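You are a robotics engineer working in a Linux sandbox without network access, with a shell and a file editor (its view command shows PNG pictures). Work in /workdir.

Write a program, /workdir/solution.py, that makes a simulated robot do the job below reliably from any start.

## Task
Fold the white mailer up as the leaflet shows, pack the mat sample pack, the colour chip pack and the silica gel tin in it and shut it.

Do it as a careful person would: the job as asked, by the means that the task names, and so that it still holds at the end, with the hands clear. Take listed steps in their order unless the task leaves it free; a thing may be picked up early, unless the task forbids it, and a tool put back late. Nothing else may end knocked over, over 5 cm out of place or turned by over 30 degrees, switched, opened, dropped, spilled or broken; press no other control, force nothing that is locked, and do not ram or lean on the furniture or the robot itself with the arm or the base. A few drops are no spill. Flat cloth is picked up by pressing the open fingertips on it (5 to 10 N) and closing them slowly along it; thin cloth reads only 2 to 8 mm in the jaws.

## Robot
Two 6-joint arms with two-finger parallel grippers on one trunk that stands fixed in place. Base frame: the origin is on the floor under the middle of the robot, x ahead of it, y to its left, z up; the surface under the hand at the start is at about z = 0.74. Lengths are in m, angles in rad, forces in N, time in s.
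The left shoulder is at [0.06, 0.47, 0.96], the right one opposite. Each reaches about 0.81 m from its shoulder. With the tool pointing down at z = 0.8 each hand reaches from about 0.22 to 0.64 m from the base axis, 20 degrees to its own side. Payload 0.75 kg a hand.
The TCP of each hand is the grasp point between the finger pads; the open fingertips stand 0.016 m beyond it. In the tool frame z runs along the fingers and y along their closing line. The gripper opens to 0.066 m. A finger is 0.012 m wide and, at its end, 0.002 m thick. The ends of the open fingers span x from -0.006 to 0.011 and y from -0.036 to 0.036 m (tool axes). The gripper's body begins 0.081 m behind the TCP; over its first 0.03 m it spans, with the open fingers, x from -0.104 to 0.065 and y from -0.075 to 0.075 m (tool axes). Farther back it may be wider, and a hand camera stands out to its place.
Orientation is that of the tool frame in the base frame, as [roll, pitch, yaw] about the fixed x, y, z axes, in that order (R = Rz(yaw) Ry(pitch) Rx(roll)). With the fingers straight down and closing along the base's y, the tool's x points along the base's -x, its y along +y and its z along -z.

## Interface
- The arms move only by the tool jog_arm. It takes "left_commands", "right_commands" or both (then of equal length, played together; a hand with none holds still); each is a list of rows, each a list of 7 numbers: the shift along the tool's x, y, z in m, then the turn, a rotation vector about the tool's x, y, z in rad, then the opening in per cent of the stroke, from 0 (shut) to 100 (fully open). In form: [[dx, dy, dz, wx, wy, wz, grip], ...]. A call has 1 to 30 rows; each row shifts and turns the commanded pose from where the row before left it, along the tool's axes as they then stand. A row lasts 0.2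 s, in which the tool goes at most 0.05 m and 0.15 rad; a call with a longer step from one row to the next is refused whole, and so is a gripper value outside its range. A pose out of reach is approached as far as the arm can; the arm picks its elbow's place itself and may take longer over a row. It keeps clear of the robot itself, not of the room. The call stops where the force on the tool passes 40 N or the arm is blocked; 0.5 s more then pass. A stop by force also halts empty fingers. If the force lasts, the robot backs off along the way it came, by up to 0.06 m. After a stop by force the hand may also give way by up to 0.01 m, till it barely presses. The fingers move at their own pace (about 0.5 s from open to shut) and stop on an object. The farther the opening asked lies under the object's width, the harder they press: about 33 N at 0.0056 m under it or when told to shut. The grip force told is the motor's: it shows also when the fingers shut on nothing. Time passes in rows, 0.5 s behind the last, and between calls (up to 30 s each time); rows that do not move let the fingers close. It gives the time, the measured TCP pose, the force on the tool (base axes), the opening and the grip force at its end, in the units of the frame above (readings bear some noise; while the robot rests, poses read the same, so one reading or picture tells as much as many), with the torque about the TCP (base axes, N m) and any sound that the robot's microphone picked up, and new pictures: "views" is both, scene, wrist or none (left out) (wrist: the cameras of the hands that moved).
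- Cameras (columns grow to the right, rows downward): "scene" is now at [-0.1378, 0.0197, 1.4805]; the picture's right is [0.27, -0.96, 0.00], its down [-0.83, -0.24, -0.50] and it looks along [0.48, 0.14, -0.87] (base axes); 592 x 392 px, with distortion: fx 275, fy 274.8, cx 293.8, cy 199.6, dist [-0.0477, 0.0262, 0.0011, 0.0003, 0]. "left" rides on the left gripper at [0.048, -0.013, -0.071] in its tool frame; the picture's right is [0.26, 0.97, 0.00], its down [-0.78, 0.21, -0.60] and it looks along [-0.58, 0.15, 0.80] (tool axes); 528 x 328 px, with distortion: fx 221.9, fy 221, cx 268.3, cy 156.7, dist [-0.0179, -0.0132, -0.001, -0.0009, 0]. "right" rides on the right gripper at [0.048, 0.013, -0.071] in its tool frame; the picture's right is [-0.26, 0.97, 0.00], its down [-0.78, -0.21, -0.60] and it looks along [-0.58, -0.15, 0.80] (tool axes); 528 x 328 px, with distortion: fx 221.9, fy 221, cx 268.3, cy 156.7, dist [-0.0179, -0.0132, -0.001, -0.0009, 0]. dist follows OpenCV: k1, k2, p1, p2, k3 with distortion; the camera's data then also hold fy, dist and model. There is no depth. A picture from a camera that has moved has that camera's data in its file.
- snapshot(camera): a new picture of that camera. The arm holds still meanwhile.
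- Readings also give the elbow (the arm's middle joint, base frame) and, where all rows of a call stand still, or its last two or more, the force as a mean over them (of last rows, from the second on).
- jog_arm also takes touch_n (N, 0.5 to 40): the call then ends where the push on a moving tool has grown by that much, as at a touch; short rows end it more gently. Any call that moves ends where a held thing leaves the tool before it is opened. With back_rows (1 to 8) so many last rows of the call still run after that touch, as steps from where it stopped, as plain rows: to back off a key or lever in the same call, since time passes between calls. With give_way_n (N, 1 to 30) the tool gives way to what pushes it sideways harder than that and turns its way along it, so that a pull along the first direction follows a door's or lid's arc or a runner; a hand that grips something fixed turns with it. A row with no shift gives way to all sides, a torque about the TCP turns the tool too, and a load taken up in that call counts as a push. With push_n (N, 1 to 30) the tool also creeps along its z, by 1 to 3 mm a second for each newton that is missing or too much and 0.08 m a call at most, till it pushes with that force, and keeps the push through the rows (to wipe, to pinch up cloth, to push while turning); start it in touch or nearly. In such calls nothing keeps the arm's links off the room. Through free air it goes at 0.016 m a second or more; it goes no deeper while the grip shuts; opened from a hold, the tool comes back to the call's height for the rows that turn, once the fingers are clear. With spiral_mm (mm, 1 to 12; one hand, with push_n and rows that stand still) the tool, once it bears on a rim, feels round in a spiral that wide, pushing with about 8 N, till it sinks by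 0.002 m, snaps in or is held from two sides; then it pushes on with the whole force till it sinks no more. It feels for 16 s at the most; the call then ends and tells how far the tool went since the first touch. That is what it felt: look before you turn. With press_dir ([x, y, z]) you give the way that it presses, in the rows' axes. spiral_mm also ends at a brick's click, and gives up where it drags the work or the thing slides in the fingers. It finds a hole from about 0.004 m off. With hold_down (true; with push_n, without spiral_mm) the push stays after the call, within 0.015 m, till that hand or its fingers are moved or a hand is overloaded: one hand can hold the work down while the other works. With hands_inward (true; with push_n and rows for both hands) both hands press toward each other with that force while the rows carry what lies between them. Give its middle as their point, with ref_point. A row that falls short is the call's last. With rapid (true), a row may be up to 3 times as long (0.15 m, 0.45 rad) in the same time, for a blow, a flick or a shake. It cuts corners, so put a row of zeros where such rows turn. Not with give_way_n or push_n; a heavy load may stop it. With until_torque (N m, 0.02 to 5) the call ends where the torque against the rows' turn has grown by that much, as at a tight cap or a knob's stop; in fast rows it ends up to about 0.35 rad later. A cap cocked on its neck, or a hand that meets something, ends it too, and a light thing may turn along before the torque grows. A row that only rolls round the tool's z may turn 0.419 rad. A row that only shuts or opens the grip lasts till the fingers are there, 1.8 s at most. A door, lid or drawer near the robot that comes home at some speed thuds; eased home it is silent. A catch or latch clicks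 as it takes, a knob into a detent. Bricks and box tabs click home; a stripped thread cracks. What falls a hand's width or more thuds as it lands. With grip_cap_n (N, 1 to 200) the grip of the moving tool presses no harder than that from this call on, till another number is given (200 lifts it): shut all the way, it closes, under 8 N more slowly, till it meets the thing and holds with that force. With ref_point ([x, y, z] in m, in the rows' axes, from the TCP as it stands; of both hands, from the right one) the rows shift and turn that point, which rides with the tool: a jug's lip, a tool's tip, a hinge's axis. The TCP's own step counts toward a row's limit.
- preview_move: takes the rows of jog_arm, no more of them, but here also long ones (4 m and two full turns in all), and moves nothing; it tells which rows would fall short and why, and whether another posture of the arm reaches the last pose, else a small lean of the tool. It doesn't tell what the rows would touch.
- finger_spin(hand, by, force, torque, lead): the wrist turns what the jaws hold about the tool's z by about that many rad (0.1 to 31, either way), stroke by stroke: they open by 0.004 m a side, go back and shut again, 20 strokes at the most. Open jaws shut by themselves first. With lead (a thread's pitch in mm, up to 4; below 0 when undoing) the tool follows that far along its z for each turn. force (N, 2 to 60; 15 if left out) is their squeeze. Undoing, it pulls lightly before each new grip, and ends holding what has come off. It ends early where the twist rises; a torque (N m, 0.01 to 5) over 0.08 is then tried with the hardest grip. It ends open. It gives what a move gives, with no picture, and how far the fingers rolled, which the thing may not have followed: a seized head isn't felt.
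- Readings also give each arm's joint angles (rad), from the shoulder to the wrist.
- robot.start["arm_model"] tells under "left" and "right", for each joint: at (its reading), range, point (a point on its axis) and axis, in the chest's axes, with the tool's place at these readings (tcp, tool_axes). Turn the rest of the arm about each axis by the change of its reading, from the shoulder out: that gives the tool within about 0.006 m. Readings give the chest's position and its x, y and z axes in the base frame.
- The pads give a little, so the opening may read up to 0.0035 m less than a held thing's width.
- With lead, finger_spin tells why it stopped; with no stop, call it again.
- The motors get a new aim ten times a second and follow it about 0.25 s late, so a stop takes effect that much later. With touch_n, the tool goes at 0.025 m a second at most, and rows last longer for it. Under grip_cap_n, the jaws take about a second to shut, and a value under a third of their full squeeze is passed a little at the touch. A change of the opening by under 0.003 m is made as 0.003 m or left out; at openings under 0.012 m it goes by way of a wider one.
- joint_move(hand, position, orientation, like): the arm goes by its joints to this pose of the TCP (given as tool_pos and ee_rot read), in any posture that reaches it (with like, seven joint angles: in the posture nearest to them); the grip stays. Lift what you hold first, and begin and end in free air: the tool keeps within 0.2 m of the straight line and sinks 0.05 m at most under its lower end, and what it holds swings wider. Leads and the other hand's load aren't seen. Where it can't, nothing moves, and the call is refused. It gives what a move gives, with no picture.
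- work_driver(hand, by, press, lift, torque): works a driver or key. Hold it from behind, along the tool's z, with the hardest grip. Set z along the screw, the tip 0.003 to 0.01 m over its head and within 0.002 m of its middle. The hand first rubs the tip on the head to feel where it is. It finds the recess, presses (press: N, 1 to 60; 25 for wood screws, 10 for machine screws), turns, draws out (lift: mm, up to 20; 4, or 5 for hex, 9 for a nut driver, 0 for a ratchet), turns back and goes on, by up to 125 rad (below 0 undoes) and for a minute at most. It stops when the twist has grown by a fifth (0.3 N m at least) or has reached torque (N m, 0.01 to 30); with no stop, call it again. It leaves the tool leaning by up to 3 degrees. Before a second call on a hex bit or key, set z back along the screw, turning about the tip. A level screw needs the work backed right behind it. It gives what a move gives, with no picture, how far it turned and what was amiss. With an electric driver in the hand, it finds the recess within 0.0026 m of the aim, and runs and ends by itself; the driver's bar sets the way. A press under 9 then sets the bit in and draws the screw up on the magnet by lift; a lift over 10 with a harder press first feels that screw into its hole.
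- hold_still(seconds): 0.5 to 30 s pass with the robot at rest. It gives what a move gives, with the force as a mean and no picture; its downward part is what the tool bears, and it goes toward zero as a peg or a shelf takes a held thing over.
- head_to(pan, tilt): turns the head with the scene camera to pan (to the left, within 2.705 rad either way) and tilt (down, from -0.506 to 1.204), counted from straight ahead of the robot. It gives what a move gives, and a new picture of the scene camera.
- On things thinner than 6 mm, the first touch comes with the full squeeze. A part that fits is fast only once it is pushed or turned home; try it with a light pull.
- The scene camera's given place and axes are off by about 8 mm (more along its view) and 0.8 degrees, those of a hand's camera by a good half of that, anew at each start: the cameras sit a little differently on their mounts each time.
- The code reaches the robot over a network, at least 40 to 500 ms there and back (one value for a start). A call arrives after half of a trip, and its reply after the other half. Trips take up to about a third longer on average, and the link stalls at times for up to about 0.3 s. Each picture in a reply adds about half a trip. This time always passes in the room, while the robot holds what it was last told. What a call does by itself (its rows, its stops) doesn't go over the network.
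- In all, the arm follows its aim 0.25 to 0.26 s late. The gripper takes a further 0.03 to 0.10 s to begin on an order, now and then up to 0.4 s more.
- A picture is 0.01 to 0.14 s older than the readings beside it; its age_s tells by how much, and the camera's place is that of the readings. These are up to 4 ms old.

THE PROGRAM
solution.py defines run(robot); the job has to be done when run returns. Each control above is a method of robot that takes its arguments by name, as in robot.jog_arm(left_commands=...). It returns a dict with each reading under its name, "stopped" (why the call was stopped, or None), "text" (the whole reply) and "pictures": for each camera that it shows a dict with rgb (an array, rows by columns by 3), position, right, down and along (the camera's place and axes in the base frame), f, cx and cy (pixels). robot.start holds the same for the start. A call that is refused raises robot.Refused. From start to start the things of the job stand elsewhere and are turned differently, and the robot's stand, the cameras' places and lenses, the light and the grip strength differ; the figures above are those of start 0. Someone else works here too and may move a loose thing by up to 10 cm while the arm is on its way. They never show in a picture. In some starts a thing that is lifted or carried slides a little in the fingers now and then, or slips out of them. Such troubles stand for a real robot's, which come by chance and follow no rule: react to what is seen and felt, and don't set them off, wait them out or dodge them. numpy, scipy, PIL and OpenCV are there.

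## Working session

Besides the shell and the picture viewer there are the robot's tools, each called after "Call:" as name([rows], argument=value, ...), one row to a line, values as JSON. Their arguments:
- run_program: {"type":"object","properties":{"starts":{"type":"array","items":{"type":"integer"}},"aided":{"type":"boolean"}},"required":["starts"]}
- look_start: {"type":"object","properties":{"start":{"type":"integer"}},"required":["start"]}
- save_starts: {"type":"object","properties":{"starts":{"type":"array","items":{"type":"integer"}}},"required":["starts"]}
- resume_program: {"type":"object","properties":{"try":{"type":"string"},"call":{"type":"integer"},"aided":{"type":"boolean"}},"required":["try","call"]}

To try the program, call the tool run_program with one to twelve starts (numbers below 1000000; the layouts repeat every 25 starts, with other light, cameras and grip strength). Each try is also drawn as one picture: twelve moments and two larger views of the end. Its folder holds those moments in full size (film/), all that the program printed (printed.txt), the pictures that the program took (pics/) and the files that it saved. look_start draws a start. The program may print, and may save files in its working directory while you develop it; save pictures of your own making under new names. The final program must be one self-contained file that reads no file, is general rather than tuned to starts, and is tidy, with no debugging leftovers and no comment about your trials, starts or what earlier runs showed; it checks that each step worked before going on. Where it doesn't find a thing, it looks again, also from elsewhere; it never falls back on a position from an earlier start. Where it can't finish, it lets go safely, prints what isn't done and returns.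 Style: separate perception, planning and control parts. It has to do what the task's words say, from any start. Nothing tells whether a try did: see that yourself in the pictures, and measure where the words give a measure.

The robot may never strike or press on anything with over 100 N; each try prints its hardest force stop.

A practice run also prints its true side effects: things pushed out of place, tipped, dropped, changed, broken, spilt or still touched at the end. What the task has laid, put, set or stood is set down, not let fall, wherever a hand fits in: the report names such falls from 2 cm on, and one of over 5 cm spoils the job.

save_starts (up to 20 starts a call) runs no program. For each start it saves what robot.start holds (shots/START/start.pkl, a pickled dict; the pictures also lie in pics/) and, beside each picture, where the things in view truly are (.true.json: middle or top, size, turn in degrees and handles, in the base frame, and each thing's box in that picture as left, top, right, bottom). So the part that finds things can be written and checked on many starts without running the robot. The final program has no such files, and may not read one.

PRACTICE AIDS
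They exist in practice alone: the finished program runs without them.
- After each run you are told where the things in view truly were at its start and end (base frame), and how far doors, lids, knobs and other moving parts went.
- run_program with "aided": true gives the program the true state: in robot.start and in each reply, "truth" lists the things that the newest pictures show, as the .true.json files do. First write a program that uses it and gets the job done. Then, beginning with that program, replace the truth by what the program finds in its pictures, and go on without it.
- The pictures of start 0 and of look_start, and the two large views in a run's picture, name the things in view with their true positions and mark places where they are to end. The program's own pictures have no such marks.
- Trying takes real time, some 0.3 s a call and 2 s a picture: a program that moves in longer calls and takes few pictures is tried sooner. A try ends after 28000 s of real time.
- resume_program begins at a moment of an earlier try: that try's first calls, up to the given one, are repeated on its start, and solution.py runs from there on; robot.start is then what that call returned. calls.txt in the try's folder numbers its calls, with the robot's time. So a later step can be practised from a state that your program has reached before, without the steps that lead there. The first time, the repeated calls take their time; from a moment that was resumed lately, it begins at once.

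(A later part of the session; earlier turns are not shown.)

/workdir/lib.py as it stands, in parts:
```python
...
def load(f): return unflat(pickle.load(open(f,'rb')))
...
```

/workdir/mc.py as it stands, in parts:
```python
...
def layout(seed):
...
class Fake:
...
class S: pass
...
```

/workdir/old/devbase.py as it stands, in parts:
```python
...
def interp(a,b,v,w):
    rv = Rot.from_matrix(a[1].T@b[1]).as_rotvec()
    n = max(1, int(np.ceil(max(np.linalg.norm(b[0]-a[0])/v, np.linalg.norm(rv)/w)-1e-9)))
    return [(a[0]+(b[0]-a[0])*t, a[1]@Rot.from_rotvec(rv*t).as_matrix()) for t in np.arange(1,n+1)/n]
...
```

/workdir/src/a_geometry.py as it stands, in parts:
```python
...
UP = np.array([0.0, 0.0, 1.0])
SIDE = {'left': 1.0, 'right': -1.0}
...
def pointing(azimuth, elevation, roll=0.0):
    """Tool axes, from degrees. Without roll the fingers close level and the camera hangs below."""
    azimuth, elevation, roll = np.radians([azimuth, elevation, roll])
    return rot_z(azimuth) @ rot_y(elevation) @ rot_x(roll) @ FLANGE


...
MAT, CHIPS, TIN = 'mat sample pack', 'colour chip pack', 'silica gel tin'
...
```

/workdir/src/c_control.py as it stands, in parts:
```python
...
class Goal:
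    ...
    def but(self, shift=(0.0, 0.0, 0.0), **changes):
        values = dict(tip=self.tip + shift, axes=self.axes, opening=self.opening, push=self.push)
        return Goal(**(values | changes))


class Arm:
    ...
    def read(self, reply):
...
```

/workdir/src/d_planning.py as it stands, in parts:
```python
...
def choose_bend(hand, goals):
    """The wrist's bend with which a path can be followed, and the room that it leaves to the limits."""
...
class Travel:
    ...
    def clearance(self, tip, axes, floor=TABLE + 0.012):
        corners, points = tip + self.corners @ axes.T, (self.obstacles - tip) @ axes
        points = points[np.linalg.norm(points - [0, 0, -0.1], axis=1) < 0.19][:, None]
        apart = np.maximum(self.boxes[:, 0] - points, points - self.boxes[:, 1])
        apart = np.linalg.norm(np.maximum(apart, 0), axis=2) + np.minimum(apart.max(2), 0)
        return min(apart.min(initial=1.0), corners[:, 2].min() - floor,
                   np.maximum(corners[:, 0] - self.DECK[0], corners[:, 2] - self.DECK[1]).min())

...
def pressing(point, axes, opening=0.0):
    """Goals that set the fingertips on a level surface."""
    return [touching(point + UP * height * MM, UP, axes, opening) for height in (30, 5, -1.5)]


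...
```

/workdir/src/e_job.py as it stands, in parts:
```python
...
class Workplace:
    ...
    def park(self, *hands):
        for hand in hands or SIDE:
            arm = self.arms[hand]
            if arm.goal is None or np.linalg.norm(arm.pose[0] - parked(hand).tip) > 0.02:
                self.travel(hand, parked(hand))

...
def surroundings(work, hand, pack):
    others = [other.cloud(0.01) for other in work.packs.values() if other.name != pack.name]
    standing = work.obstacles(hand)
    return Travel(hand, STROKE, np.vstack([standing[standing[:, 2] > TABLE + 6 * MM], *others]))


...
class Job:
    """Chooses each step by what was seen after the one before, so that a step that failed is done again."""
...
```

```bash
cd /workdir; sed -n 1,330p src/e_job.py
```

```text
# ======================================================================================
# The workplace: what is known of the things, and moving and looking among them
# ======================================================================================

LOCKED_SIDE = {'outer': 90.0, 'top': 91.0, 'inner': 89.0, 'front ear': 90.0, 'back ear': 90.0}
HEAD_LOOKS = ((0.0, 0.98), (0.35, 0.9), (-0.35, 0.9), (0.0, 0.7))
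OUTLOOKS = ((0, 88, 0, 0.27), (-25, 62, 90, 0.24), (25, 62, -90, 0.24), (20, 60, 140, 0.25), (-20, 60, -140, 0.25),
            (-35, 72, 0, 0.26), (0, 75, 60, 0.26), (0, 75, -60, 0.26))


class Workplace:
    def __init__(self, robot):
        self.hands = Hands(robot)
        self.arms = self.hands.arms
        self.box, self.bounds = None, np.array([[0.66, -0.4], [0.66, 0.4]])
        self.packs, self.packed, self.upright, self.locked = {}, {}, set(), set()
        self.overview, self.calibrated, self.lost = None, 0, False
        self.holder = self.just_measured = self.loading = None

    # ------------------------------------------------------------------------------ moving

    def obstacles(self, hand):
        other = self.arms[OTHER[hand]]
        return np.vstack([hand_cloud(other.hand, *other.pose, other.opening), leaflet_cloud(self.bounds)]
                         + ([self.box.cloud()] if self.box else []))

    def travel(self, hand, goal, *onward, load=0.0):
        """Bring a hand through free air to a goal, in a posture that suits the goals after it."""
        arm = self.arms[hand]
        travel, (bend, room) = Travel(hand, arm.opening, self.obstacles(hand), load), choose_bend(hand, [goal, *onward])
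        if room < 0:
            raise Trouble(f'the {hand} hand does not reach all the way')
        for detour in (False, True):
            try:
                for station, station_bend in travel.plan(arm.joints, goal, bend, detour):
                    self.hands.jump(hand, station, station_bend)
                return
            except Refusal:
                if detour:
                    raise

    def park(self, *hands):
        for hand in hands or SIDE:
            arm = self.arms[hand]
            if arm.goal is None or np.linalg.norm(arm.pose[0] - parked(hand).tip) > 0.02:
                self.travel(hand, parked(hand))

    def approach(self, hand, goals, *onward, pace=0.01):
        """Travel to the first goal, set the jaws there, and feel along the others up to the last."""
        self.travel(hand, *goals, *onward)
        self.hands.go(hand, goals[0], *goals[:-1], pace=pace)
        self.hands.settle(hand, 1.3 * MM)
        self.hands.go(hand, goals[-1], pace=0.007)

    def bear_down(self, force, *hands, inward=np.zeros(3)):
        """Press with about that force from where the fingertips come to rest."""
        self.holder = hands[0]
        for share in (0.5, 1.0):
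            self.hands.move({hand: [self.arms[hand].goal.but(tip=self.arms[hand].pose[0],
                                                             push=share * (inward - UP * force))] for hand in hands})

    def hold(self, hand, place, axes, force, opening=0.0):
        """Hold the blank down with one hand's fingertips."""
        path = pressing(self.box.at([*place, CARD]), axes, opening)
        above = path[0].but(UP * 0.06)
        self.travel(hand, above, *path)
        self.hands.go(hand, above, above, path[0], pace=0.015)
        self.hands.go(hand, *path, pace=0.01)
        self.bear_down(force, hand)

    def release(self, *hands, height=0.06):
        """Ease off where the fingertips are, then lift them."""
        eased = {hand: self.arms[hand].goal.but(tip=self.arms[hand].pose[0], push=np.zeros(3)) for hand in hands}
        self.hands.move({hand: [goal, goal.but(UP * 0.006), goal.but(UP * height)] for hand, goal in eased.items()},
                        pace=0.015)

    def let_go(self):
        """From wherever a step broke off: ease off, open the jaws and draw the hands back, the holding one last."""
        for hand in sorted(SIDE, key=lambda hand: hand == self.holder):
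            arm = self.arms[hand]
            if arm.goal is None or arm.pose[0][2] > TABLE + 0.23:
                continue
            eased = Goal(*arm.pose, arm.goal.opening)
            loose = eased.but(opening=STROKE) if arm.opening > 2 * MM else eased
            back = loose.but(-0.03 * loose.axes[:, 2])
            for goal in (eased, loose, back, back.but(-0.03 * loose.axes[:, 2] + UP * 0.03)):
                with suppress(Trouble):
                    self.hands.go(hand, goal, goal, pace=0.012, grip_cap_n=200)

    # ------------------------------------------------------------------ looking at the mailer

    def look_from(self, hand, target, *outlook):
        """A hand camera's view of a target, or None if there is no room for it."""
        goal = viewpoint(hand, target, *outlook)
        if goal is None or Travel(hand, STROKE, self.obstacles(hand)).clearance(goal.tip, goal.axes) < 0.015:
            return None
        self.travel(hand, goal)
        if self.arms[hand].opening < STROKE - 3 * MM:
            self.hands.go(hand, goal.but(opening=STROKE), goal, grip_cap_n=200)
        return self.hands.look(hand)

    def find_box(self):
        """Find the mailer from the head, in the shape that it is thought to have."""
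        self.park()
        for look in HEAD_LOOKS:
            view = self.hands.look_from_head(*look)
            box, score = find_mailer(view, self.box or BENCH)
            if score > 0.5:
                self.box = Fit([view], box, doubt=(10 * MM, 0.06), widths=(4, 3, 2.5)).mailer
                return view
        raise Trouble('the mailer is not to be seen')

    def calibrate(self, count):
        """Learn the arms' errors from so many pictures a hand of the flat blank, which must lie still meanwhile."""
        calibration, known = self.hands.calibration, self.box
        self.find_box()
        before = self.box
        calibration.begin_series(known if self.calibrated else before)
        used = Counter()
        for hand, arm in self.arms.items():
            for outlook in np.roll(OUTLOOKS, -3 * self.calibrated, 0):
                view = used[hand] < count and self.look_from(hand, calibration.blanks[-1].at([0, 50, 0]), *outlook)
                if view:
                    used[hand] += calibration.add(hand, view.picture, arm.q, arm.seat(view.picture), arm.opening)
            self.park(hand)
        view = self.find_box()
        shift, swing = self.box.away_from(before)
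        if shift > 5 * MM or swing > 2 or min(used[hand] for hand in SIDE) < 2:
            calibration.drop_series()
            raise Trouble('the blank was moved, or the hand cameras do not make it out')
        self.box, self.calibrated = calibration.blanks[-1], self.calibrated + 1
        view.doubt = (20 * MM, 0.02)
        view.place = view.place + self.box.origin - before.origin
        self.overview = Fit([view], self.box, doubt=(1e-6, 1e-6), widths=(4, 3, 2.5)).views[0]
        self.note_table(self.overview)

    def look_over(self):
        """A new view from the head, whose camera's pose is known from the calibration."""
        self.park()
        self.overview = View(self.hands.look_from_head(*HEAD_LOOKS[0]).picture, *self.overview.pose(), (2 * MM, 0.003))
        return self.overview

    def note_table(self, view):
        """Note where the packs lie and how far the table is free."""
        seen = {name: find_pack(view, name, self.box) for name in PACK_SIZES}
        bounds = far_bounds(view, self.box, [pack for pack in seen.values() if pack])
        self.bounds = np.minimum(bounds, self.bounds) if self.calibrated > 1 else bounds
        for name, pack in seen.items():
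            if pack and (name not in self.packs or np.linalg.norm(pack.origin - self.packs[name].origin) > 0.02):
                self.packs[name] = pack

    def locate(self, shapes):
        """The mailer's rough pose, from the head."""
        view = self.look_over()
        reach = 0.16 if shapes[0].folds['back'] > PROPPED else None
        found = max((find_mailer(view, shape, reach, 36) for shape in shapes), key=lambda option: option[1])[0]
        return Fit([view], found, doubt=(10 * MM, 0.06), widths=(4, 3, 2.5)).mailer

    def survey(self, *shapes):
        """Measure the mailer's pose and folds; it should be near one of the given shapes."""
        fixed = {name + MARK[s]: fold for s in self.locked for name, fold in LOCKED_SIDE.items()}
        fixed |= dict([('front', 89.5), ('back', 90.5)][:len(self.locked)])
        shapes, self.lost = [shape.folded(fixed) for shape in shapes or [self.box]], True
        for attempt in range(3):
            if attempt or self.calibrated < 2:
                found = self.locate(shapes)
                shapes = [shape.placed(found.x, found.y, found.yaw) for shape in shapes]
            if self.calibrated < 2:
                self.box, self.lost = found, False
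                return
            hands = sorted(SIDE, key=lambda hand: np.linalg.norm(self.arms[hand].pose[0] - shapes[0].origin))
            views = [self.look_from(hand, shapes[0].at([-25 * SIDE[hand], 15, 30]), swing, 80, 0, 0.29)
                     for hand in hands for swing in (-29, 10)]
            views = [view for view in views if view]
            fit = views and track(views, shapes, fixed)
            if fit and fit.share > (0.45, 0.4, 0.33)[attempt]:
                self.box, self.lost = fit.mailer, False
                return
        raise Trouble('the mailer cannot be made out')

    def note_wall(self, wall):
        """Note a wall that stands upright of itself. If it is knocked back later, a nudge sets it right."""
        if self.box.folds[wall] > 85:
            self.upright.add(wall)

    def sight(self, hand):
        """Correct the mailer's pose by a look from where a hand is."""
        loose = [name for name, fold in self.box.folds.items() if fold > 5]
        fit = Fit([self.hands.look(hand)], self.box, loose, (8 * MM, 0.05), (20, 12, 8, 5, 3, 2.5), 4.0)
        if fit.share < 0.4 or fit.mailer.away_from(self.box)[0] > 0.015:
            raise Trouble('the mailer is not where it was')
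        self.box = fit.mailer

    # ------------------------------------------------------------------- looking at the packs

    def look_down(self, hand, target, distance, azimuth=105, elevation=100):
        """A view of a place on the table from the side, so that the deck does not hide it."""
        return self.look_from(hand, target, -azimuth - SIDE[hand] * bearing(hand, target), elevation, 0, distance)

    def pack_views(self, name):
        """Views in which a pack may show: from the head first, then from the hands."""
        yield self.look_over()
        for hand in sorted(SIDE, key=lambda hand: (hand == 'right') != (name == MAT)):
            for x, y in ((0.32, 0.35), (0.32, 0.1), (0.52, 0.3)):
                yield self.look_down(hand, np.array([x, y * SIDE[hand], TABLE]), 0.3)
            self.park(hand)

    def look_at_pack(self, hand, name):
        """Correct a pack's pose by a look from close by. One just measured is trusted if glare hides it now."""
        view, pack = self.hands.look(hand), self.packs.pop(name)
        seen = fit_pack(view, pack) or measure_pack(view, pack, self.box)
        if seen and np.linalg.norm(seen.origin - pack.origin) < 0.03:
            self.packs[name] = seen
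        elif not seen and pack is self.just_measured:
            self.packs[name] = pack
        else:
            raise Trouble(f'the {name} is not where it was')

    def seek_pack(self, name):
        """Find a pack on the table and take a close look at it, from another side if need be."""
        for view in self.pack_views(name):
            rough = view and find_pack(view, name, self.box)
            for outlook in ((105, 100), (60, 80), (10, 85)) if rough else ():
                hand = nearer_hand(rough)
                self.park(OTHER[hand])
                close = self.look_down(hand, np.maximum(rough.origin, [0.3, -1, 0]), 0.24, *outlook)
                pack = close and measure_pack(close, rough, self.box)
                if pack:
                    self.packs[name] = self.just_measured = pack
                    return
        raise Trouble(f'the {name} is not to be seen')

    @property
    def stack_top(self):
        """The height at which the next pack will lie in the box."""
        return TABLE + (CARD + sum(PACK_SIZES[name][2] for name in self.packed)) * MM

    def look_into_box(self, hand, name):
        """The pose of a pack in the box, on top of those before it, or None."""
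        self.park(OTHER[hand])
        view = self.look_down(hand, self.box.at([10 * SIDE[hand], 0, 30]), 0.21, 84, 98)
        return view and find_in_box(view, self.box, name, self.stack_top, self.packed.values())

    def check_packed(self, hand, name):
        pack = self.look_into_box(hand, name)
        if pack is None:
            raise Trouble(f'the {name} is not to be seen in the box')
        self.packed[name], self.loading = pack, None


def nearer_hand(pack):
    return 'left' if pack.y > 0 else 'right'


# ======================================================================================
# The steps
# ======================================================================================

# ------------------------------------------------------------------------ moving the packs

def surroundings(work, hand, pack):
    others = [other.cloud(0.01) for other in work.packs.values() if other.name != pack.name]
    standing = work.obstacles(hand)
    return Travel(hand, STROKE, np.vstack([standing[standing[:, 2] > TABLE + 6 * MM], *others]))


def pick_up(work, hand, name, target, steepest):
    """Take a pack and lift it just clear. Gives the goal at which it would lie on its target."""
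    arm, hands = work.arms[hand], work.hands
    for height in (0.085, 0.035, 0.025):
        pack = work.packs[name]
        plan = plan_carry(surroundings(work, hand, pack), pack, target, steepest)
        if plan is None:
            raise Trouble(f'the {name} cannot be gripped where it lies')
        grip = gripping(pack, plan[1], plan[0])
        if height > 0.05 or np.linalg.norm(turn_of(arm.goal.axes.T @ grip.axes)) > 0.5:
            work.travel(hand, grip.but(UP * 0.085), grip)
        hands.go(hand, grip.but(UP * height), pace=0.012, grip_cap_n=200)
        if height > 0.03:
            work.look_at_pack(hand, name)
    hands.settle(hand)
    hands.go(hand, grip, pace=0.007, touch_n=14)
    hands.go(hand, grip.but(opening=0), grip_cap_n=28)
    del work.packs[name]
    check_grip(arm, pack)
    outward = np.array([max(Travel.DECK[0] + 0.015 - pack.cloud()[:, 0].min(), 0), 0, 0])
    hands.go(hand, grip.but(UP * 0.022, opening=0), grip.but(UP * 0.022 + outward, opening=0), pace=0.012)
    return gripping(target, plan[2], plan[0]).but(opening=0)


def check_grip(arm, pack):
    if abs(arm.opening - pack.size[1] + 1 * MM) > 3.5 * MM:
        raise Trouble(f'the {pack.name} is not in the jaws')


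def carry(work, hand, pack, over):
    """Take a pack to a goal, low over the table if the wrist can follow that way and nothing stands in it."""
    start, around = work.arms[hand].goal, Travel(hand, pack.size[1], work.obstacles(hand), pack.size[0] / 2)
    way = [between(start, over, share) for share in spaced(0, 1, 0.1)]
    if min(choose_bend(hand, [start, over])) < 0 or min(around.clearance(g.tip, g.axes, 0) for g in way) < 3 * MM:
        work.hands.go(hand, start.but(UP * 0.03))
        work.travel(hand, over.but(UP * 0.03), over, load=pack.size[0] / 2)
    work.hands.go(hand, over, pace=0.02)
    check_grip(work.arms[hand], pack)


def drag(work, name):
    """Press on a pack that lies too far out or too far in, and slide it into easy reach."""
    pack = work.packs[name]
    hand = nearer_hand(pack)
    plan = plan_drag(surroundings(work, hand, pack), pack)
    if plan is None:
        raise Trouble(f'the {name} is out of reach')
    path, way = plan
    work.approach(hand, [path[0].but(UP * 0.04), path[0], path[0]], path[-1], path[-1].but(way))
    work.look_at_pack(hand, name)
    shift = work.packs.pop(name).origin - pack.origin
    work.hands.go(hand, *[goal.but(shift) for goal in path], pace=0.008)
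    work.bear_down(12.0, hand)
    work.hands.go(hand, work.arms[hand].goal.but(way), pace=0.01)
    work.release(hand)


def set_aside(work, name, area):
    """Carry a pack, low over the table, to a place beside the work."""
    pack = work.packs[name]
    hand, others = nearer_hand(pack), [other for other in work.packs.values() if other is not pack]
    work.park(OTHER[hand])
```

```bash
cd /workdir; sed -n 640,926p src/e_job.py
```

```text
    flat = flat.but(tip=arm.pose[0])
    for squeeze in (15, 11, 8):
        if hands.clicks == clicks and 5 * MM < arm.opening < 14 * MM and arm.pose[0][2] > flat.tip[2] - 8 * MM:
            hands.work(hand, flat.but(push=-UP * 20), flat.but(push=-UP * 36), grip_cap_n=squeeze)
    eased = flat.but(tip=arm.pose[0])
    loose = eased.but(opening=0.03 if hands.clicks > clicks else STROKE)
    hands.work(hand, eased, grip_cap_n=200)
    inner_edge = box.local(arm.pose[0])[0] - 3.2 * s
    hands.work(hand, loose)
    hands.go(hand, loose.but(-0.07 * loose.axes[:, 2]), pace=0.012)
    if hands.clicks > clicks:
        work.locked.add(s)
        path = pressing(box.at([inner_edge, 0, 65]), sided(box, s, 180, 85, -90, 12))
        hands.go(hand, path[0], path[0], path[0], path[1], pace=0.01)
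        hands.settle(hand)
        hands.go(hand, path[2], pace=0.005)
        work.bear_down(30.0, hand)
        work.release(hand)
    work.release(HAND_AT[-s], height=0.1)
    shapes = [box.folded(dict(zip(side_names(s), folds))) for folds in ((88, 72, 105), (70, 50, 50))] + [box]
    work.survey(*([box.folded({'back': 89})] if s in work.locked else shapes))


# ------------------------------------------------------------------------------ the lid

def swing_lid(work, held, free, seconds):
    """While the left hand holds the box by its wall, bend the lid to one fold and let it go at another."""
    box, hands, holder = work.box, work.hands, work.arms['left']
    grip_wall(work, -1, 24)
    hands.work('left', holder.goal.but(tip=holder.pose[0], push=2 * box.axes[:, 0] - UP * 24))
    fold, aside = box.folds['lid'], box.axes[:, 0] * 0.09
    grip, way = on_lid(box, fold, STROKE), [on_lid(box, angle) for angle in spaced(fold, held, 6)]
    work.travel('right', grip.but(aside), grip, *way)
    hands.go('right', grip.but(aside), grip.but(aside), grip, pace=0.012)
    hands.work('right', on_lid(box, fold), grip_cap_n=200)
    hands.go('right', *way, pace=0.01)
    hands.wait(seconds)
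    hands.go('right', *[on_lid(box, angle) for angle in spaced(held, free, 6)], pace=0.01)
    work.box, grip = box.folded({'lid': free}), on_lid(box, free, STROKE)
    hands.work('right', grip)
    hands.go('right', grip.but(aside), pace=0.015)
    leave_wall(work, -1)
    work.survey(work.box, box)


def turn_wings_in(work):
    """Take both wings, turn them square to the lid, and bring the lid down so that they enter the box."""
    box, hands, lid = work.box, work.hands, work.box.folds['lid']

    def both(goals_at, **options):
        hands.move({HAND_AT[s]: goals_at(s) for s in (1, -1)}, **options)

    def way(s):
        wing = box.folds['wing' + MARK[s]]
        return ([on_wing(box, s, lid + (2 - lid) * share, wing + (98 - wing) * share).but(push=-UP * 3)
                 for share in spaced(0, 1, 1 / 14)]
                + [on_wing(box, s, fold, 98).but(push=-UP * 4) for fold in spaced(2, 58, 5)])

    grips = {s: on_wing(box, s, lid, box.folds['wing' + MARK[s]], 0.04) for s in (1, -1)}
    work.park('left')
    for s, grip in grips.items():
        above = grip.but(-0.05 * grip.axes[:, 2])
        work.travel(HAND_AT[s], above, grip, *way(s))
        hands.go(HAND_AT[s], above, above)
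        hands.settle(HAND_AT[s])
    both(lambda s: [grips[s]], pace=0.01)
    for s, grip in grips.items():
        hands.work(HAND_AT[s], grip.but(opening=0.0), grip_cap_n=200)
    both(way, pace=0.008)
    hands.wait(20)
    work.box = box.folded({'lid': 33, 'wing+': 87, 'wing-': 87})
    loose = {s: on_wing(box, s, 57, 93, 0.012) for s in (1, -1)}
    both(lambda s: [loose[s]] * 3)
    both(lambda s: [loose[s].but(-0.026 * loose[s].axes[:, 2] + box.axes @ shift * MM)
                    for shift in ((0, 0, 0), (45 * s, 0, 5), (60 * s, 0, 60))], pace=0.01)
    work.survey(work.box, box)


def hold_by_ridge(work):
    """Hold the box down with the left hand's open fingers on top of its side wall, outside the lid's way."""
    box = work.box
    work.park('right')
    on = Goal(box.at([-97, 0, 65.5]), sided(box, -1, 180, 54, 180), STROKE)
    work.approach('left', [on.but(UP * 0.03 - box.axes[:, 0] * 0.025), on.but(UP * 0.007), on.but(-UP * 0.002)])
    work.bear_down(25.0, 'left', inward=4.5 * box.axes[:, 0])


def leave_ridge(work):
    work.release('left', height=0.012)
    work.hands.go('left', work.arms['left'].goal.but(UP * 0.04 - work.box.axes[:, 0] * 0.03))


def bend_tuck(work):
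    box, hands = work.box, work.hands
    lid, tuck = box.folds['lid'] + 2, box.folds['tuck']
    hold_by_ridge(work)
    way = [on_tuck(box, lid + (50 - lid) * share, tuck + (92 - tuck) * share) for share in spaced(0, 1, 1 / 14)]
    grip = on_tuck(box, lid, tuck, 0.05)
    aside = grip.but(-0.05 * grip.axes[:, 2])
    work.travel('right', aside, grip, *way)
    hands.go('right', aside, aside, grip, pace=0.01)
    hands.work('right', grip.but(opening=0.0), grip_cap_n=200)
    hands.go('right', *way, pace=0.01)
    hands.wait(15)
    hands.go('right', on_tuck(box, 46, 75), on_tuck(box, 42, 60), pace=0.01)
    work.box, loose = box.folded({'lid': 39, 'tuck': 52}), on_tuck(box, 41, 55, 0.03)
    hands.work('right', loose)
    hands.go('right', loose.but(-0.05 * loose.axes[:, 2]), pace=0.012)
    leave_ridge(work)
    work.survey(work.box, box)


def shut_lid(work):
    box, hands = work.box, work.hands
    hold_by_ridge(work)
    first, *way = shutting_goals(box)
    work.approach('right', [first.but(-back * first.axes[:, 2]) for back in (0.05, 0.012, 0)], *way)
    hands.creep('right', *way, pace=0.005)
    work.box = box.folded({'lid': 85, 'tuck': 96})
    hands.go('right', way[-1].but(tip=work.arms['right'].pose[0], push=-UP * 12))
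    hands.wait(20)
    work.release('right')
    leave_ridge(work)
    work.survey(work.box, box.folded({'lid': 50, 'tuck': 72}))


def press_lid(work):
    work.park('left')
    path = pressing(work.box.at([0, -32, 64]), work.box.tool(150, 75, 0))
    work.approach('right', [path[0].but(UP * 0.03), *path])
    work.hands.go('right', *[path[-1].but(push=-UP * force) for force in (6, 12, 18)], pace=0.004)
    work.hands.wait(25)
    work.release('right')
    work.survey(work.box.folded({'lid': 90, 'tuck': 92}))


# ======================================================================================
# The job
# ======================================================================================

PLACING = 'slide the mailer to its place'


class Job:
    """Chooses each step by what was seen after the one before, so that a step that failed is done again."""

    TRIES = 8

    def __init__(self, robot):
        self.work, self.tries = Workplace(robot), Counter()
        self.failed = False

    def steps(self):
        """What is still to do, in order: a name for each step, and what does it."""
        work = self.work
        if work.lost:
            yield 'find the mailer again', work.survey
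        if not work.calibrated:
            yield 'calibrate the arms', partial(work.calibrate, 3)
        for name in PACK_SIZES:
            if name not in work.packs and name not in work.packed:
                yield f'find the {name}', partial(recover, work, name) if work.loading else partial(work.seek_pack, name)
        yield from self.arranging()
        if work.calibrated < 2:
            yield 'calibrate the arms at the bench', partial(work.calibrate, 5)
        yield from self.folding()
        yield from self.packing()
        yield from self.shutting()

    def leeway(self):
        """How far the mailer may stand from its place, and by how many degrees it may be turned."""
        work, folds = self.work, self.work.box.folds
        if folds['lid'] > 20 if work.locked else folds['outer+'] + folds['outer-'] > 15:
            return np.inf, np.inf           # it offers no hold by which to slide it
        if self.tries[PLACING] == 0 and self.failed:
            return 0.007, 3
        if len(work.locked) == 2 and folds['lid'] < -28 and any(abs(pack.y) < 0.3 for pack in work.packs.values()):
            return 0.06, 12
        return (0.011, 4) if self.tries[PLACING] < 2 and work.calibrated > 1 and folds['front'] < 30 else (0.02, 7)

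    def arranging(self):
        work, folds = self.work, self.work.box.folds
        lifting = folds['front'] > STARTED and folds['back'] < PROPPED      # the tuck flap may catch under the leaflet
        gap = (22 + 10 * self.tries['prop the back wall'] if lifting else 15) * MM
        bench = bench_for(work.box, work.bounds, gap)
        cramped = lifting and self.tries[PLACING] < 2 and leaflet_gap(work.box, work.bounds) < gap - 7 * MM
        astray = cramped or np.any(np.greater(work.box.away_from(bench), self.leeway()))
        if astray or folds['front'] < 30:
            area = work_area(slide_poses(work.box, bench, work.bounds))
            for pack in sorted(work.packs.values(), key=lambda pack: -abs(pack.y)):
                if pack.gap(area) < 0.008:
                    yield f'set aside the {pack.name}', partial(set_aside, work, pack.name, area)
        if astray:
            yield PLACING, partial(shift_by_wall, work, bench, *work.locked) if work.locked else partial(slide, work, bench)

    def folding(self):
        work, folds = self.work, self.work.box.folds
        for s in (-1, 1):
            if folds['outer' + MARK[s]] < 15 and folds['inner' + MARK[s]] < 9:
                yield f'start the {HAND_AT[s]} inner wall', partial(
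                    pinch_up, work, HAND_AT[s], 'inner' + MARK[s], (163 * s, 0), 90, 34, 7.5)
        if not work.locked:
            yield from self.raising()
        yield from self.locking()

    def raising(self):
        work, folds = self.work, self.work.box.folds
        if folds['front'] < STARTED:
            yield 'start the front wall', partial(pinch_up, work, 'right', 'front', (75, -49.5), 180, 31, 9)
        if folds['back'] < PROPPED:
            yield 'prop the back wall', partial(prop_back, work)
        for wall, step in (('front', raise_front), ('back', raise_back)):
            weak = folds[wall] < 75 or self.tries[f'raise the {wall} wall'] < 4
            if weak and wall not in work.upright and max(folds[f'{wall} ear{mark}'] for mark in '+-') < 45:
                yield f'raise the {wall} wall', partial(step, work)

    def locking(self):
        work, folds = self.work, self.work.box.folds
        for s in (-1, 1):
            walls = [wall for wall in ('front', 'back') if folds[f'{wall} ear{MARK[s]}'] < 68]
            if walls and folds['outer' + MARK[s]] < 15:
                yield f'turn the {HAND_AT[s]} ears in', partial(turn_ears_in, work, s, walls)
        walls = [wall for wall in ('front', 'back') if folds[wall] < 85]
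        if walls and not work.locked and self.tries['square the walls'] < 2 + self.tries['lock the left side wall']:
            yield 'square the walls', partial(square_walls, work, walls)
        for s in (-1, 1):
            if s not in work.locked:
                if work.locked:
                    yield from self.clearing_lid()
                if folds['outer' + MARK[s]] < 30:
                    yield f'raise the {HAND_AT[s]} side wall', partial(raise_side, work, s)
                yield f'lock the {HAND_AT[s]} side wall', partial(roll_side, work, s)

    def clearing_lid(self):
        """Once a side holds the back wall, the lid can be bent out of the hands' way."""
        if self.work.box.folds['lid'] > -28:
            yield 'bend the lid back', partial(swing_lid, self.work, -66, -38, 20)

    def packing(self):
        for name in PACK_SIZES:
            if name not in self.work.packed:
                yield from self.clearing_lid()
                yield f'pack the {name}', partial(put_in, self.work, name)

    def shutting(self):
        work, folds = self.work, self.work.box.folds
        if folds['lid'] < -15:
            yield 'set the lid upright', partial(swing_lid, work, 14, 0, 10)
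        if folds['lid'] < 20 or (folds['lid'] < 60 and min(folds['wing+'], folds['wing-']) < 70):
            yield 'turn the wings in', partial(turn_wings_in, work)
        if folds['lid'] < 72 and folds['tuck'] < 35:
            yield 'bend the tuck flap', partial(bend_tuck, work)
        if not tucked(work.box):
            yield 'shut the lid', partial(shut_lid, work)
        if not self.tries['press the lid home'] or folds['lid'] < 82:
            yield 'press the lid home', partial(press_lid, work)

    def attempt(self, name, step):
        """Do a step. If it breaks off, get the hands clear and see how things stand."""
        self.tries[name] += 1
        if not name.startswith(('find', 'set aside', PLACING)):
            self.failed, self.tries[PLACING] = False, 0
        try:
            step()
            if name.startswith('find'):
                self.tries[name] = 0
        except Trouble as trouble:
            print(f'Could not {name}: {trouble}.')
            self.work.let_go()
            self.work.lost = self.work.calibrated > 0
            self.failed = not isinstance(trouble, Slip)

    def do(self):
        """Work until all is done or a step has failed too often. Gives the name of that step, or None."""
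        for name, step in iter(lambda: next(self.steps(), None), None):
            if self.tries[name] >= self.TRIES:
                return name
            self.attempt(name, step)
        return None


def run(robot):
    job = Job(robot)
    undone = job.do()
    with suppress(Trouble):
        job.work.park()
    print(f'Not done: could not {undone}, nor the steps after it.' if undone else 'The mailer is packed and shut.')
```

```bash
cd /workdir; sed -n 326,470p src/e_job.py
```

```text
def set_aside(work, name, area):
    """Carry a pack, low over the table, to a place beside the work."""
    pack = work.packs[name]
    hand, others = nearer_hand(pack), [other for other in work.packs.values() if other is not pack]
    work.park(OTHER[hand])
    places = [place for place in parking_places(pack, hand, others, area)
              if bare(work.overview, place.cloud(0.01), work.box, pack)]
    around = surroundings(work, hand, pack)
    target = next((place for place in places[:4] if plan_carry(around, pack, place, 40)), None)
    if target is None:
        return drag(work, name)
    lay = pick_up(work, hand, name, target, 40)
    carry(work, hand, pack, lay.but(UP * 0.022))
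    work.hands.go(hand, lay, pace=0.008)
    check_grip(work.arms[hand], pack)
    work.hands.go(hand, lay.but(opening=STROKE), grip_cap_n=200)
    work.hands.go(hand, lay.but(UP * 0.085, opening=STROKE), pace=0.015)
    work.packs[name] = measure_pack(work.hands.look(hand), target, work.box) or target


def put_in(work, name):
    """Lay a pack in the box, on top of those that are in it."""
    pack, box, hands = work.packs[name], work.box, work.hands
    hand, first = nearer_hand(pack), not work.packed
    along = [np.clip(box.local(under.origin)[0], -20, 20) for under in work.packed.values()]
    target = Pack(name, *box.at([along[-1] if along else 0, 2, 0])[:2], box.yaw, work.stack_top)
    work.park(OTHER[hand])
    steepest = 10 if first else 20
    if not plan_carry(surroundings(work, hand, pack), pack, target, steepest):
        if not plan_carry(open_air(hand), handiest(pack, hand), target, steepest):
            raise Trouble('the box stands awkwardly')
        return set_aside(work, name, work_area([box]))
    lay = pick_up(work, hand, name, target, steepest)
    lay = lay.but(UP * (11 if first else 1) * MM, axes=turn(box.axes[:, 0] * np.radians(2)) @ lay.axes)
    above = lay.but(UP * (TABLE + 0.095 - lay.tip[2]))
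    beside = above.but(box.axes[:, 0] * (-SIDE[hand] * (0.135 + pack.size[0] / 2) - box.local(lay.tip)[0] * MM))
    carry(work, hand, pack, beside.but(-UP * 0.065))
    work.loading = hand
    hands.go(hand, beside, above, above.but(-UP * 0.015), pace=0.025)
    hands.settle(hand, 2 * MM)
    check_grip(work.arms[hand], pack)
    hands.go(hand, lay, pace=0.008)
    hands.settle(hand, 2 * MM)
    opened = lay.but(opening=pack.size[1] + (3 if first else 7) * MM)
    hands.go(hand, opened, opened, grip_cap_n=200)
    hands.go(hand, above.but(UP * 0.025, opening=opened.opening), pace=0.012)
    work.check_packed(hand, name)


def tamp(work, hand):
    """Sweep over a side wall and down behind it, so that a pack which has caught on the wall lies down."""
    box, s = work.box, -SIDE[hand]
    height, axes = (work.stack_top - TABLE) / MM + 19, sided(box, s, 180, 90, 0)
    outside, inside, down = (Goal(box.at([x * s, 0, z]), axes, 0.0) for x, z in ((175, 71), (64, 71), (60, height)))
    work.travel(hand, outside.but(UP * 0.06), outside, inside, down)
    work.hands.go(hand, outside.but(UP * 0.06), outside, pace=0.012)
    work.hands.settle(hand)
    work.hands.go(hand, inside, pace=0.008)
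    with suppress(Trouble):
        work.hands.go(hand, down, pace=0.005, touch_n=10)
    work.hands.go(hand, inside.but(UP * 0.05), pace=0.012)


def recover(work, name):
    """Find a pack that was lost at the box. If it leans on the wall, inside or out, get it to lie flat."""
    hand, box = work.loading, work.box

    def on_table():
        with suppress(Trouble):
            work.seek_pack(name)
            if work.packs[name].gap(work.box.at(PANELS['base'].points)) > 6 * MM:
                work.loading = None
            else:
                del work.packs[name]
        return name in work.packs

    if on_table():
        return
    if not work.look_into_box(hand, name) and -SIDE[hand] * box.y < 0.06:
        shift_by_wall(work, box.placed(*box.at([45 * SIDE[hand], 0, 0])[:2], box.yaw), SIDE[hand])
        if on_table():
            return
    tamp(work, hand)
    work.check_packed(hand, name)


# ----------------------------------------------------------------------- placing the blank

def slide(work, target):
    """Press on the blank with both hands and take it toward a target."""
    box, arms, hands = work.box, work.arms, work.hands
    places, tools, poses = plan_slide(slide_poses(box, target, work.bounds))
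    paths = {hand: pressing(box.at(places[hand]), tools[hand]) for hand in SIDE}
    for hand, path in paths.items():
        work.travel(hand, path[0].but(UP * 0.05), *path)
    hands.move(paths, pace=0.012)
    work.bear_down(15.0, *SIDE)
    held = {hand: box.local(arms[hand].pose[0]) for hand in SIDE}
    hands.move({hand: [arms[hand].goal.but(pose.at(held[hand]) - box.at(held[hand])) for pose in poses]
                for hand in SIDE}, pace=0.012)
    work.box = poses[-1]
    for _ in range(3):
        lags = {hand: (poses[-1].at(held[hand]) - arms[hand].pose[0]) * [1, 1, 0] for hand in SIDE}
        if max(map(np.linalg.norm, lags.values())) < 2.5 * MM:
            break
        hands.move({hand: [arms[hand].goal.but(np.clip(lags[hand], -0.012, 0.012))] for hand in SIDE}, pace=0.004)
    work.release(*SIDE)
    work.survey()


def grip_wall(work, s, height):
    hand, wall = HAND_AT[s], on_wall(work.box, s, height, 0.03)
    work.park(OTHER[hand])
    work.approach(hand, [wall.but((height - above) * MM * wall.axes[:, 2]) for above in (100, 75, height)])
    work.hands.work(hand, wall.but(opening=0.0), grip_cap_n=200)
    if not 5 * MM < work.arms[hand].opening < 14 * MM:
        raise Trouble('the side wall is not in the jaws')


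def leave_wall(work, s):
    hand, arm = HAND_AT[s], work.arms[HAND_AT[s]]
    eased = arm.goal.but(tip=arm.pose[0], push=np.zeros(3))
    work.hands.work(hand, eased, eased.but(opening=0.03))
    work.hands.go(hand, eased.but(-0.08 * eased.axes[:, 2], opening=0.03), pace=0.012)


def shift_by_wall(work, target, *sides):
    """Grip one of these locked side walls and slide the box to a target."""
    poses = slide_poses(work.box, target, work.bounds)
    ways = {s: [on_wall(pose, s, 44) for pose in poses] for s in sides}
    s = max(sides, key=lambda s: choose_bend(HAND_AT[s], ways[s])[1])
    grip_wall(work, s, 44)
    work.hands.go(HAND_AT[s], *ways[s], pace=0.01)
    work.hands.settle(HAND_AT[s], 2 * MM)
    work.box = target
    leave_wall(work, s)
    work.survey()


# ---------------------------------------------------------------------------- the walls

def pinch_up(work, hand, name, place, azimuth, tilt, squeeze):
    """Start a fold: one finger bears on the card, the other grips the flap's edge and tilts it up.

    The jaws are kept from closing so far that the first finger could wedge itself into the crease.
```

```bash
cd /workdir; python - <<'E'
import pickle,numpy as np
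L=pickle.load(open('layouts.pkl','rb'))
for k in range(25):
    T=L[k]; print(k,*[f"{n[:3]}({v[0]*1000:.0f},{v[1]*1000:.0f},{v[2]:.0f})" for n,v in T.items()])
E
```

```text
0 whi(358,15,-119) mat(509,-293,-3) col(315,342,50) sil(536,235,-117)
1 whi(471,23,69) mat(342,-341,-159) col(380,337,89) sil(606,306,-153)
2 whi(324,-120,-132) mat(402,-416,45) col(425,288,-54) sil(511,147,-39)
3 whi(395,149,96) mat(427,-337,158) col(317,409,-133) sil(507,401,135)
4 whi(317,14,-81) mat(493,-233,-106) col(463,312,12) sil(326,387,12)
5 whi(268,29,-99) mat(519,-276,151) col(528,235,35) sil(358,313,-143)
6 whi(356,-43,-142) mat(337,-430,-19) col(303,260,-153) sil(550,212,-124)
7 whi(354,41,-92) mat(621,-254,118) col(417,331,-97) sil(554,305,-56)
8 whi(353,98,-87) mat(463,-273,69) col(420,376,-178) sil(547,313,-76)
9 whi(319,-71,-99) mat(496,-332,89) col(458,301,87) sil(563,183,127)
10 whi(311,-34,-94) mat(466,-268,-172) col(396,365,145) sil(528,152,-104)
11 whi(343,28,-139) mat(356,-311,77) col(338,248,172) sil(543,305,-175)
12 whi(364,-24,-20) mat(386,-340,-8) col(227,161,173) sil(252,241,-155)
13 whi(304,121,-56) mat(415,-188,44) col(279,522,142) sil(474,408,-151)
14 whi(374,20,-101) mat(541,-278,-102) col(347,344,88) sil(512,252,140)
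15 whi(388,41,-66) mat(534,-230,-137) col(456,432,26) sil(631,436,129)
16 whi(430,-67,120) mat(508,-347,46) col(353,383,-41) sil(471,176,-32)
17 whi(343,160,-74) mat(351,-203,-24) col(501,464,-104) sil(612,362,-10)
18 whi(352,3,-94) mat(623,-295,3) col(281,351,123) sil(416,298,15)
19 whi(326,87,-80) mat(456,-218,65) col(255,383,-162) sil(454,344,165)
20 whi(287,-6,-82) mat(475,-277,54) col(326,320,149) sil(436,221,26)
21 whi(351,118,-112) mat(533,-353,-102) col(541,266,-85) sil(442,432,78)
22 whi(365,-135,-84) mat(478,-423,-179) col(449,233,-52) sil(603,112,-112)
23 whi(273,-23,-92) mat(539,-395,86) col(265,313,101) sil(515,195,-83)
24 whi(331,57,-92) mat(515,-262,73) col(494,244,26) sil(415,365,150)
```

```bash
cd /workdir; timeout 560 python mc.py v 4 21 71 1042 1048 1154 1156 1167 1037 1000 1003 1008 1033 1047 1064 1116 1135 1171 2>&1 | cut -c1-260
```

```text
4 FAIL L23 (287,-21,-87) (550,-327,120) (224,341,89) (507,264,63) as mat s as silic slide ma fold pack mat pack col drag !the colour chip pack is out of reach. pack col drag !the colour chip pack is out of reach. {}
21 FAIL L19 (322,107,-88) (463,-221,79) (222,345,85) (489,337,77) as mat s slide ma fold pack mat pack col drag !the colour chip pack is out of reach. pack col drag !the colour chip pack is out of reach. {}
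71 FAIL L23 (281,-31,-115) (543,-406,107) (225,356,68) (500,225,164) as silic slide ma fold pack mat pack col drag !the colour chip pack is out of reach. pack col drag !the colour chip pack is out of reach. {}
1042 FAIL L18 (357,-18,-90) (636,-337,3) (220,433,161) (323,284,153) as mat s as silic slide ma fold pack mat pack col drag !the colour chip pack is out of reach. pack col drag !the colour chip pack is out of reach. {}
1048 FAIL L18 (356,1,-118) (623,-298,66) (236,275,131) (345,268,140) as mat s as colou drag !the colour chip pack is out of reach. as colou drag !the colour chip pack is out of reach. {}
1154 FAIL L3 (360,176,83) (392,-358,107) (230,492,58) (568,318,174) as mat s slide ma slide ma fold pack mat pack col drag !the colour chip pack is out of reach. pack col drag !the colour chip pack is out of reach. {}
1156 FAIL L6 (367,-21,-162) (310,-500,130) (231,327,93) (483,246,54) as silic slide ma fold pack mat pack col drag !the colour chip pack is out of reach. pack col drag !the colour chip pack is out of reach. {}
1167 FAIL L12 (396,-29,-11) (391,-313,79) (224,244,100) (367,318,167) as mat s slide ma fold pack mat pack col drag !the colour chip pack is out of reach. pack col drag !the colour chip pack is out of reach. {}
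1037 FAIL L22 (339,-84,-65) (511,-441,52) (437,301,157) (625,39,108) as colou as silic drag !the silica gel tin is out of reach. as silic drag !the silica gel tin is out of reach. {}
1000 FAIL L5 (259,30,153) (575,-268,155) (595,183,34) (460,345,50) as mat s as colou slide ma !the mailer lies out of reach. slide ma !the mailer lies out of reach. {}
1003 FAIL L9 (314,-85,15) (478,-386,62) (369,302,63) (480,94,56) as mat s as colou as silic slide ma !the mailer lies out of reach. slide ma !the mailer lies out of reach. {}
1008 FAIL L21 (312,123,30) (423,-357,53) (581,298,35) (453,519,97) as mat s as colou slide ma slide ma !the mailer lies out of reach. !the mailer lies out of reach. {}
1033 FAIL L20 (274,53,139) (484,-246,149) (340,375,135) (373,209,147) as mat s as silic slide ma !the mailer lies out of reach. slide ma !the mailer lies out of reach. {}
1047 FAIL L13 (312,100,172) (490,-291,53) (307,478,50) (463,430,126) as mat s slide ma !the mailer lies out of reach. slide ma !the mailer lies out of reach. {}
1064 FAIL L20 (261,-58,-163) (445,-321,26) (364,373,130) (455,293,118) as mat s as silic slide ma !the mailer lies out of reach. slide ma !the mailer lies out of reach. {}
1116 FAIL L23 (274,-56,163) (518,-366,32) (373,256,117) (464,280,100) as mat s as silic as colou slide ma !the mailer lies out of reach. slide ma !the mailer lies out of reach. {}
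1135 FAIL L17 (302,159,7) (337,-245,15) (482,463,139) (645,326,93) as mat s slide ma !the mailer lies out of reach. slide ma !the mailer lies out of reach. {}
1171 FAIL L23 (279,-9,51) (584,-297,108) (343,336,178) (604,149,43) as mat s as silic drag as silic slide ma !the mailer lies out of reach. slide ma !the mailer lies out of reach. {}
done
```

```bash
cd /workdir; sed -n 1,140p src/a_geometry.py
```

```text
"""Fold a roll-end mailer from its flat blank, pack three things in it and shut it.

Parts: geometry (arms and mailer), perception, control, planning and the job itself.
Lengths are in metres and angles in radians, except in the mailer's own frame, where
places are given in millimetres and folds in degrees.
"""
import copy
from collections import Counter
from contextlib import suppress
from functools import partial
from itertools import product

import cv2
import numpy as np
from scipy import fft
from scipy.ndimage import gaussian_filter, map_coordinates, median_filter
from scipy.optimize import least_squares
from scipy.spatial.transform import Rotation

# ======================================================================================
# Geometry
# ======================================================================================

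MM = 0.001
TABLE = 0.74
UP = np.array([0.0, 0.0, 1.0])
SIDE = {'left': 1.0, 'right': -1.0}
OTHER = {'left': 'right', 'right': 'left'}


class Trouble(Exception):
    """A step cannot be done as planned."""


def rot_x(angle):
    c, s = np.cos(angle), np.sin(angle)
    return np.array([[1, 0, 0], [0, c, -s], [0, s, c]])


def rot_y(angle):
    c, s = np.cos(angle), np.sin(angle)
    return np.array([[c, 0, s], [0, 1, 0], [-s, 0, c]])


def rot_z(angle):
    c, s = np.cos(angle), np.sin(angle)
    return np.array([[c, -s, 0], [s, c, 0], [0, 0, 1]])


def turn(vector):
    """The rotation matrix of a rotation vector."""
    return cv2.Rodrigues(np.array(vector, float))[0]


def turn_of(matrix):
    return Rotation.from_matrix(matrix).as_rotvec()


def unit(vectors):
    vectors = np.asarray(vectors, float)
    return vectors / np.maximum(np.linalg.norm(vectors, axis=-1, keepdims=True), 1e-12)


def wrap(angle):
    return (angle + np.pi) % (2 * np.pi) - np.pi


def spaced(start, end, step):
    """Even values from start (left out) to end, at most one step apart."""
    return np.linspace(start, end, max(1, int(np.ceil(abs(end - start) / step))) + 1)[1:]


# ------------------------------------------------------------------------------ the arms

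Q_MIN = np.array([-3.0, -1.78, 0.1, -2.95, -1.75, -2.95])
Q_MAX = np.array([3.0, 1.18, 3.05, 2.95, 2.12, 2.95])
UPPER_ARM, FOREARM, HAND = np.array([0.05955, 0.0, 0.3]), 0.3, 0.1998
FLANGE = np.array([[0, 0, 1.0], [0, 1.0, 0], [-1.0, 0, 0]])
TIP = np.array([3.7, 0.0, 15.5]) * MM        # middle between the fingers' ends, from the TCP
STROKE = 66 * MM


def shoulder(hand):
    return np.array([0.06, 0.47 * SIDE[hand], 0.96])


def linkage(hand, q):
    """TCP, tool axes, and each joint's axis with a point on it."""
    mirror, base = -SIDE[hand], shoulder(hand)
    waist = rot_z(mirror * q[0])
    upper = waist @ rot_y(q[1])
    elbow = base + upper @ UPPER_ARM
    fore = upper @ rot_y(q[2] - np.pi / 2)
    wrist = elbow + fore[:, 0] * FOREARM
    rolled = fore @ rot_x(mirror * q[3])
    bent = rolled @ rot_y(q[4])
    axes = np.array([mirror * UP, waist[:, 1], waist[:, 1], mirror * fore[:, 0], rolled[:, 1],
                     mirror * bent[:, 0]])
    return (wrist + bent[:, 0] * HAND, bent @ rot_x(mirror * q[5]) @ FLANGE, axes,
            np.array([base, base, elbow, wrist, wrist, wrist]))


def forward(hand, q):
    return linkage(hand, q)[:2]


def inverse(hand, tcp, axes, bend=1):
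    """Joint angles for a tool pose, or None beyond the reach; bend is the sign of the wrist's bend."""
    mirror = -SIDE[hand]
    wrist = tcp - axes[:, 2] * HAND - shoulder(hand)
    out, far, upper = np.hypot(*wrist[:2]), np.linalg.norm(wrist), np.linalg.norm(UPPER_ARM)
    cosine = (upper ** 2 + far ** 2 - FOREARM ** 2) / (2 * upper * far)
    if abs(cosine) >= 1:
        return None
    rise = np.arctan2(wrist[2], out) + np.arccos(cosine)
    q1 = mirror * np.arctan2(wrist[1], wrist[0])
    q2 = np.arctan2(UPPER_ARM[2], UPPER_ARM[0]) - rise
    q3 = np.pi / 2 - q2 - np.arctan2(wrist[2] - upper * np.sin(rise), out - upper * np.cos(rise))
    rest = (rot_z(mirror * q1) @ rot_y(q2 + q3 - np.pi / 2)).T @ axes @ FLANGE.T
    return np.array([q1, q2, q3, mirror * np.arctan2(bend * rest[1, 0], -bend * rest[2, 0]),
                     bend * np.arccos(np.clip(rest[0, 0], -1, 1)),
                     mirror * np.arctan2(bend * rest[0, 1], bend * rest[0, 2])])


def posture(hand, tip, axes, bend=1):
    """Joint angles for a pose of the fingertips, within range and with the wrist not straight, or None."""
    q = inverse(hand, tip - axes @ TIP, axes, bend)
    return q if q is not None and np.all(q > Q_MIN) and np.all(q < Q_MAX) and abs(q[4]) > 0.13 else None


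def pointing(azimuth, elevation, roll=0.0):
    """Tool axes, from degrees. Without roll the fingers close level and the camera hangs below."""
    azimuth, elevation, roll = np.radians([azimuth, elevation, roll])
    return rot_z(azimuth) @ rot_y(elevation) @ rot_x(roll) @ FLANGE


def bearing(hand, point):
    """Azimuth in degrees from a hand's shoulder to a point."""
    way = np.asarray(point)[:2] - shoulder(hand)[:2]
    return np.degrees(np.arctan2(way[1], way[0]))
```

```bash
cd /workdir; grep -n "PACK_SIZES =" -A3 src/*.py; grep -n "def hand_boxes" -A16 src/a_geometry.py; cat > t13.py <<'E'
import sys
sys.argv=['x']
exec(open('mc.py').read().split("if __name__")[0])
for seed in (1037,1042,1048,1154,4):
    k,box,P,b=layout(seed); J=Job(Fake()); W=S.work=J.work; W.box,W.packs,W.bounds=box,dict(P),b
    S.P,S.hits,S.log,S.count,S.bad=dict(P),{},[],0,False; S.step='x'; S.holding=False
    W.park()
    p=P[TIN] if seed==1037 else P[CHIPS]
    print(seed,p.x,p.y,np.degrees(p.yaw),np.interp(p.y,b[:,1],b[:,0]))
    for hand in SIDE:
      tr=surroundings(W,hand,p); spot=p.origin+UP*p.size[2]
      for az,el,roll in product(range(0,360,30),(75,60,45,35),(0,180)):
        path=pressing(spot,pointing(az,el,roll)); g=path[-1]
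        bend,room=choose_bend(hand,[g.but(UP*.08),g])
        if room>0.02:
            cl=min(tr.clearance(g.tip+UP*h,g.axes,0) for h in (0,.04))
            if cl>-.004 or seed==1037: print('  ',hand,az,el,roll,bend,round(room,2),round(cl*1000,1))
E
python t13.py
```

```text
src/a_geometry.py:282:PACK_SIZES = {MAT: (130, 55, 16), CHIPS: (100, 50, 16), TIN: (65, 40, 16)}
src/a_geometry.py-283-
src/a_geometry.py-284-
src/a_geometry.py-285-class Pack:
152:def hand_boxes(hand, opening):
153-    """Lowest and highest corners of boxes round a hand, in its tool's axes and from its fingertips."""
154-    half, eye = opening / 2 / MM, -13 * SIDE[hand]
155-    return np.array([[(-14, -half - 14, -12), (16, half + 14, 16)], [(-29, -half - 27, -81), (25, half + 27, -12)],
156-                     [(-30, -76, -104), (24, 76, -76)], [(24, eye - 14, -102), (65, eye + 14, -72)],
157-                     [(-112, -24, -135), (10, 24, -83)], [(-32, -32, -220), (32, 32, -132)]]) * MM - TIP
158-
159-
160-def box_points(low, high, step):
161-    """Points all through a box, its corners among them."""
162-    return np.stack(np.meshgrid(*[np.r_[a, spaced(a, b, step)] for a, b in zip(low, high)]), -1).reshape(-1, len(low))
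163-
164-
165-# ---------------------------------------------------------------------------- the mailer
166-# Its frame: X along the base's long side, Y toward the lid, Z up from the table.
167-
168-CARD = 3.0
1037 0.6245242251749127 0.03855187024428111 107.69523884503337 0.8816581381601243
   left 300 45 0 1 0.03 90.0
   left 300 45 180 1 0.04 93.9
   left 300 35 0 1 0.06 277.2
   left 300 35 180 1 0.06 275.1
   left 330 45 0 1 0.09 90.8
   left 330 45 180 1 0.1 94.6
   left 330 35 0 1 0.12 212.4
   left 330 35 180 1 0.12 208.7
1042 0.22020099574664875 0.43265644575194834 161.2153877175654 0.8983325195304166
   left 180 45 180 1 0.64 -3.8
   left 180 35 180 1 0.51 -2.3
1048 0.23559684608533416 0.274515599302881 130.51242453663713 0.8984151355901284
   left 180 75 0 1 0.31 -3.9
   left 180 75 180 1 0.74 7.1
   left 180 60 0 1 0.16 5.0
   left 180 60 180 1 0.7 9.7
   left 180 45 0 1 0.09 7.7
   left 180 45 180 1 0.54 -3.7
   left 180 35 0 1 0.07 3.5
1154 0.2295893168671699 0.4917689601576203 58.07029071723202 0.8776311232277807
   left 180 75 180 1 0.49 1.1
   left 180 60 180 1 0.68 3.7
   left 180 45 180 1 0.63 5.5
   left 180 35 180 1 0.5 7.1
4 0.22418916554979812 0.3409440560496578 88.85157011210067 0.8981835475591461
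   left 180 60 180 1 0.76 -1.7
   left 180 45 180 1 0.6 0.1
   left 180 35 180 1 0.48 1.7
```

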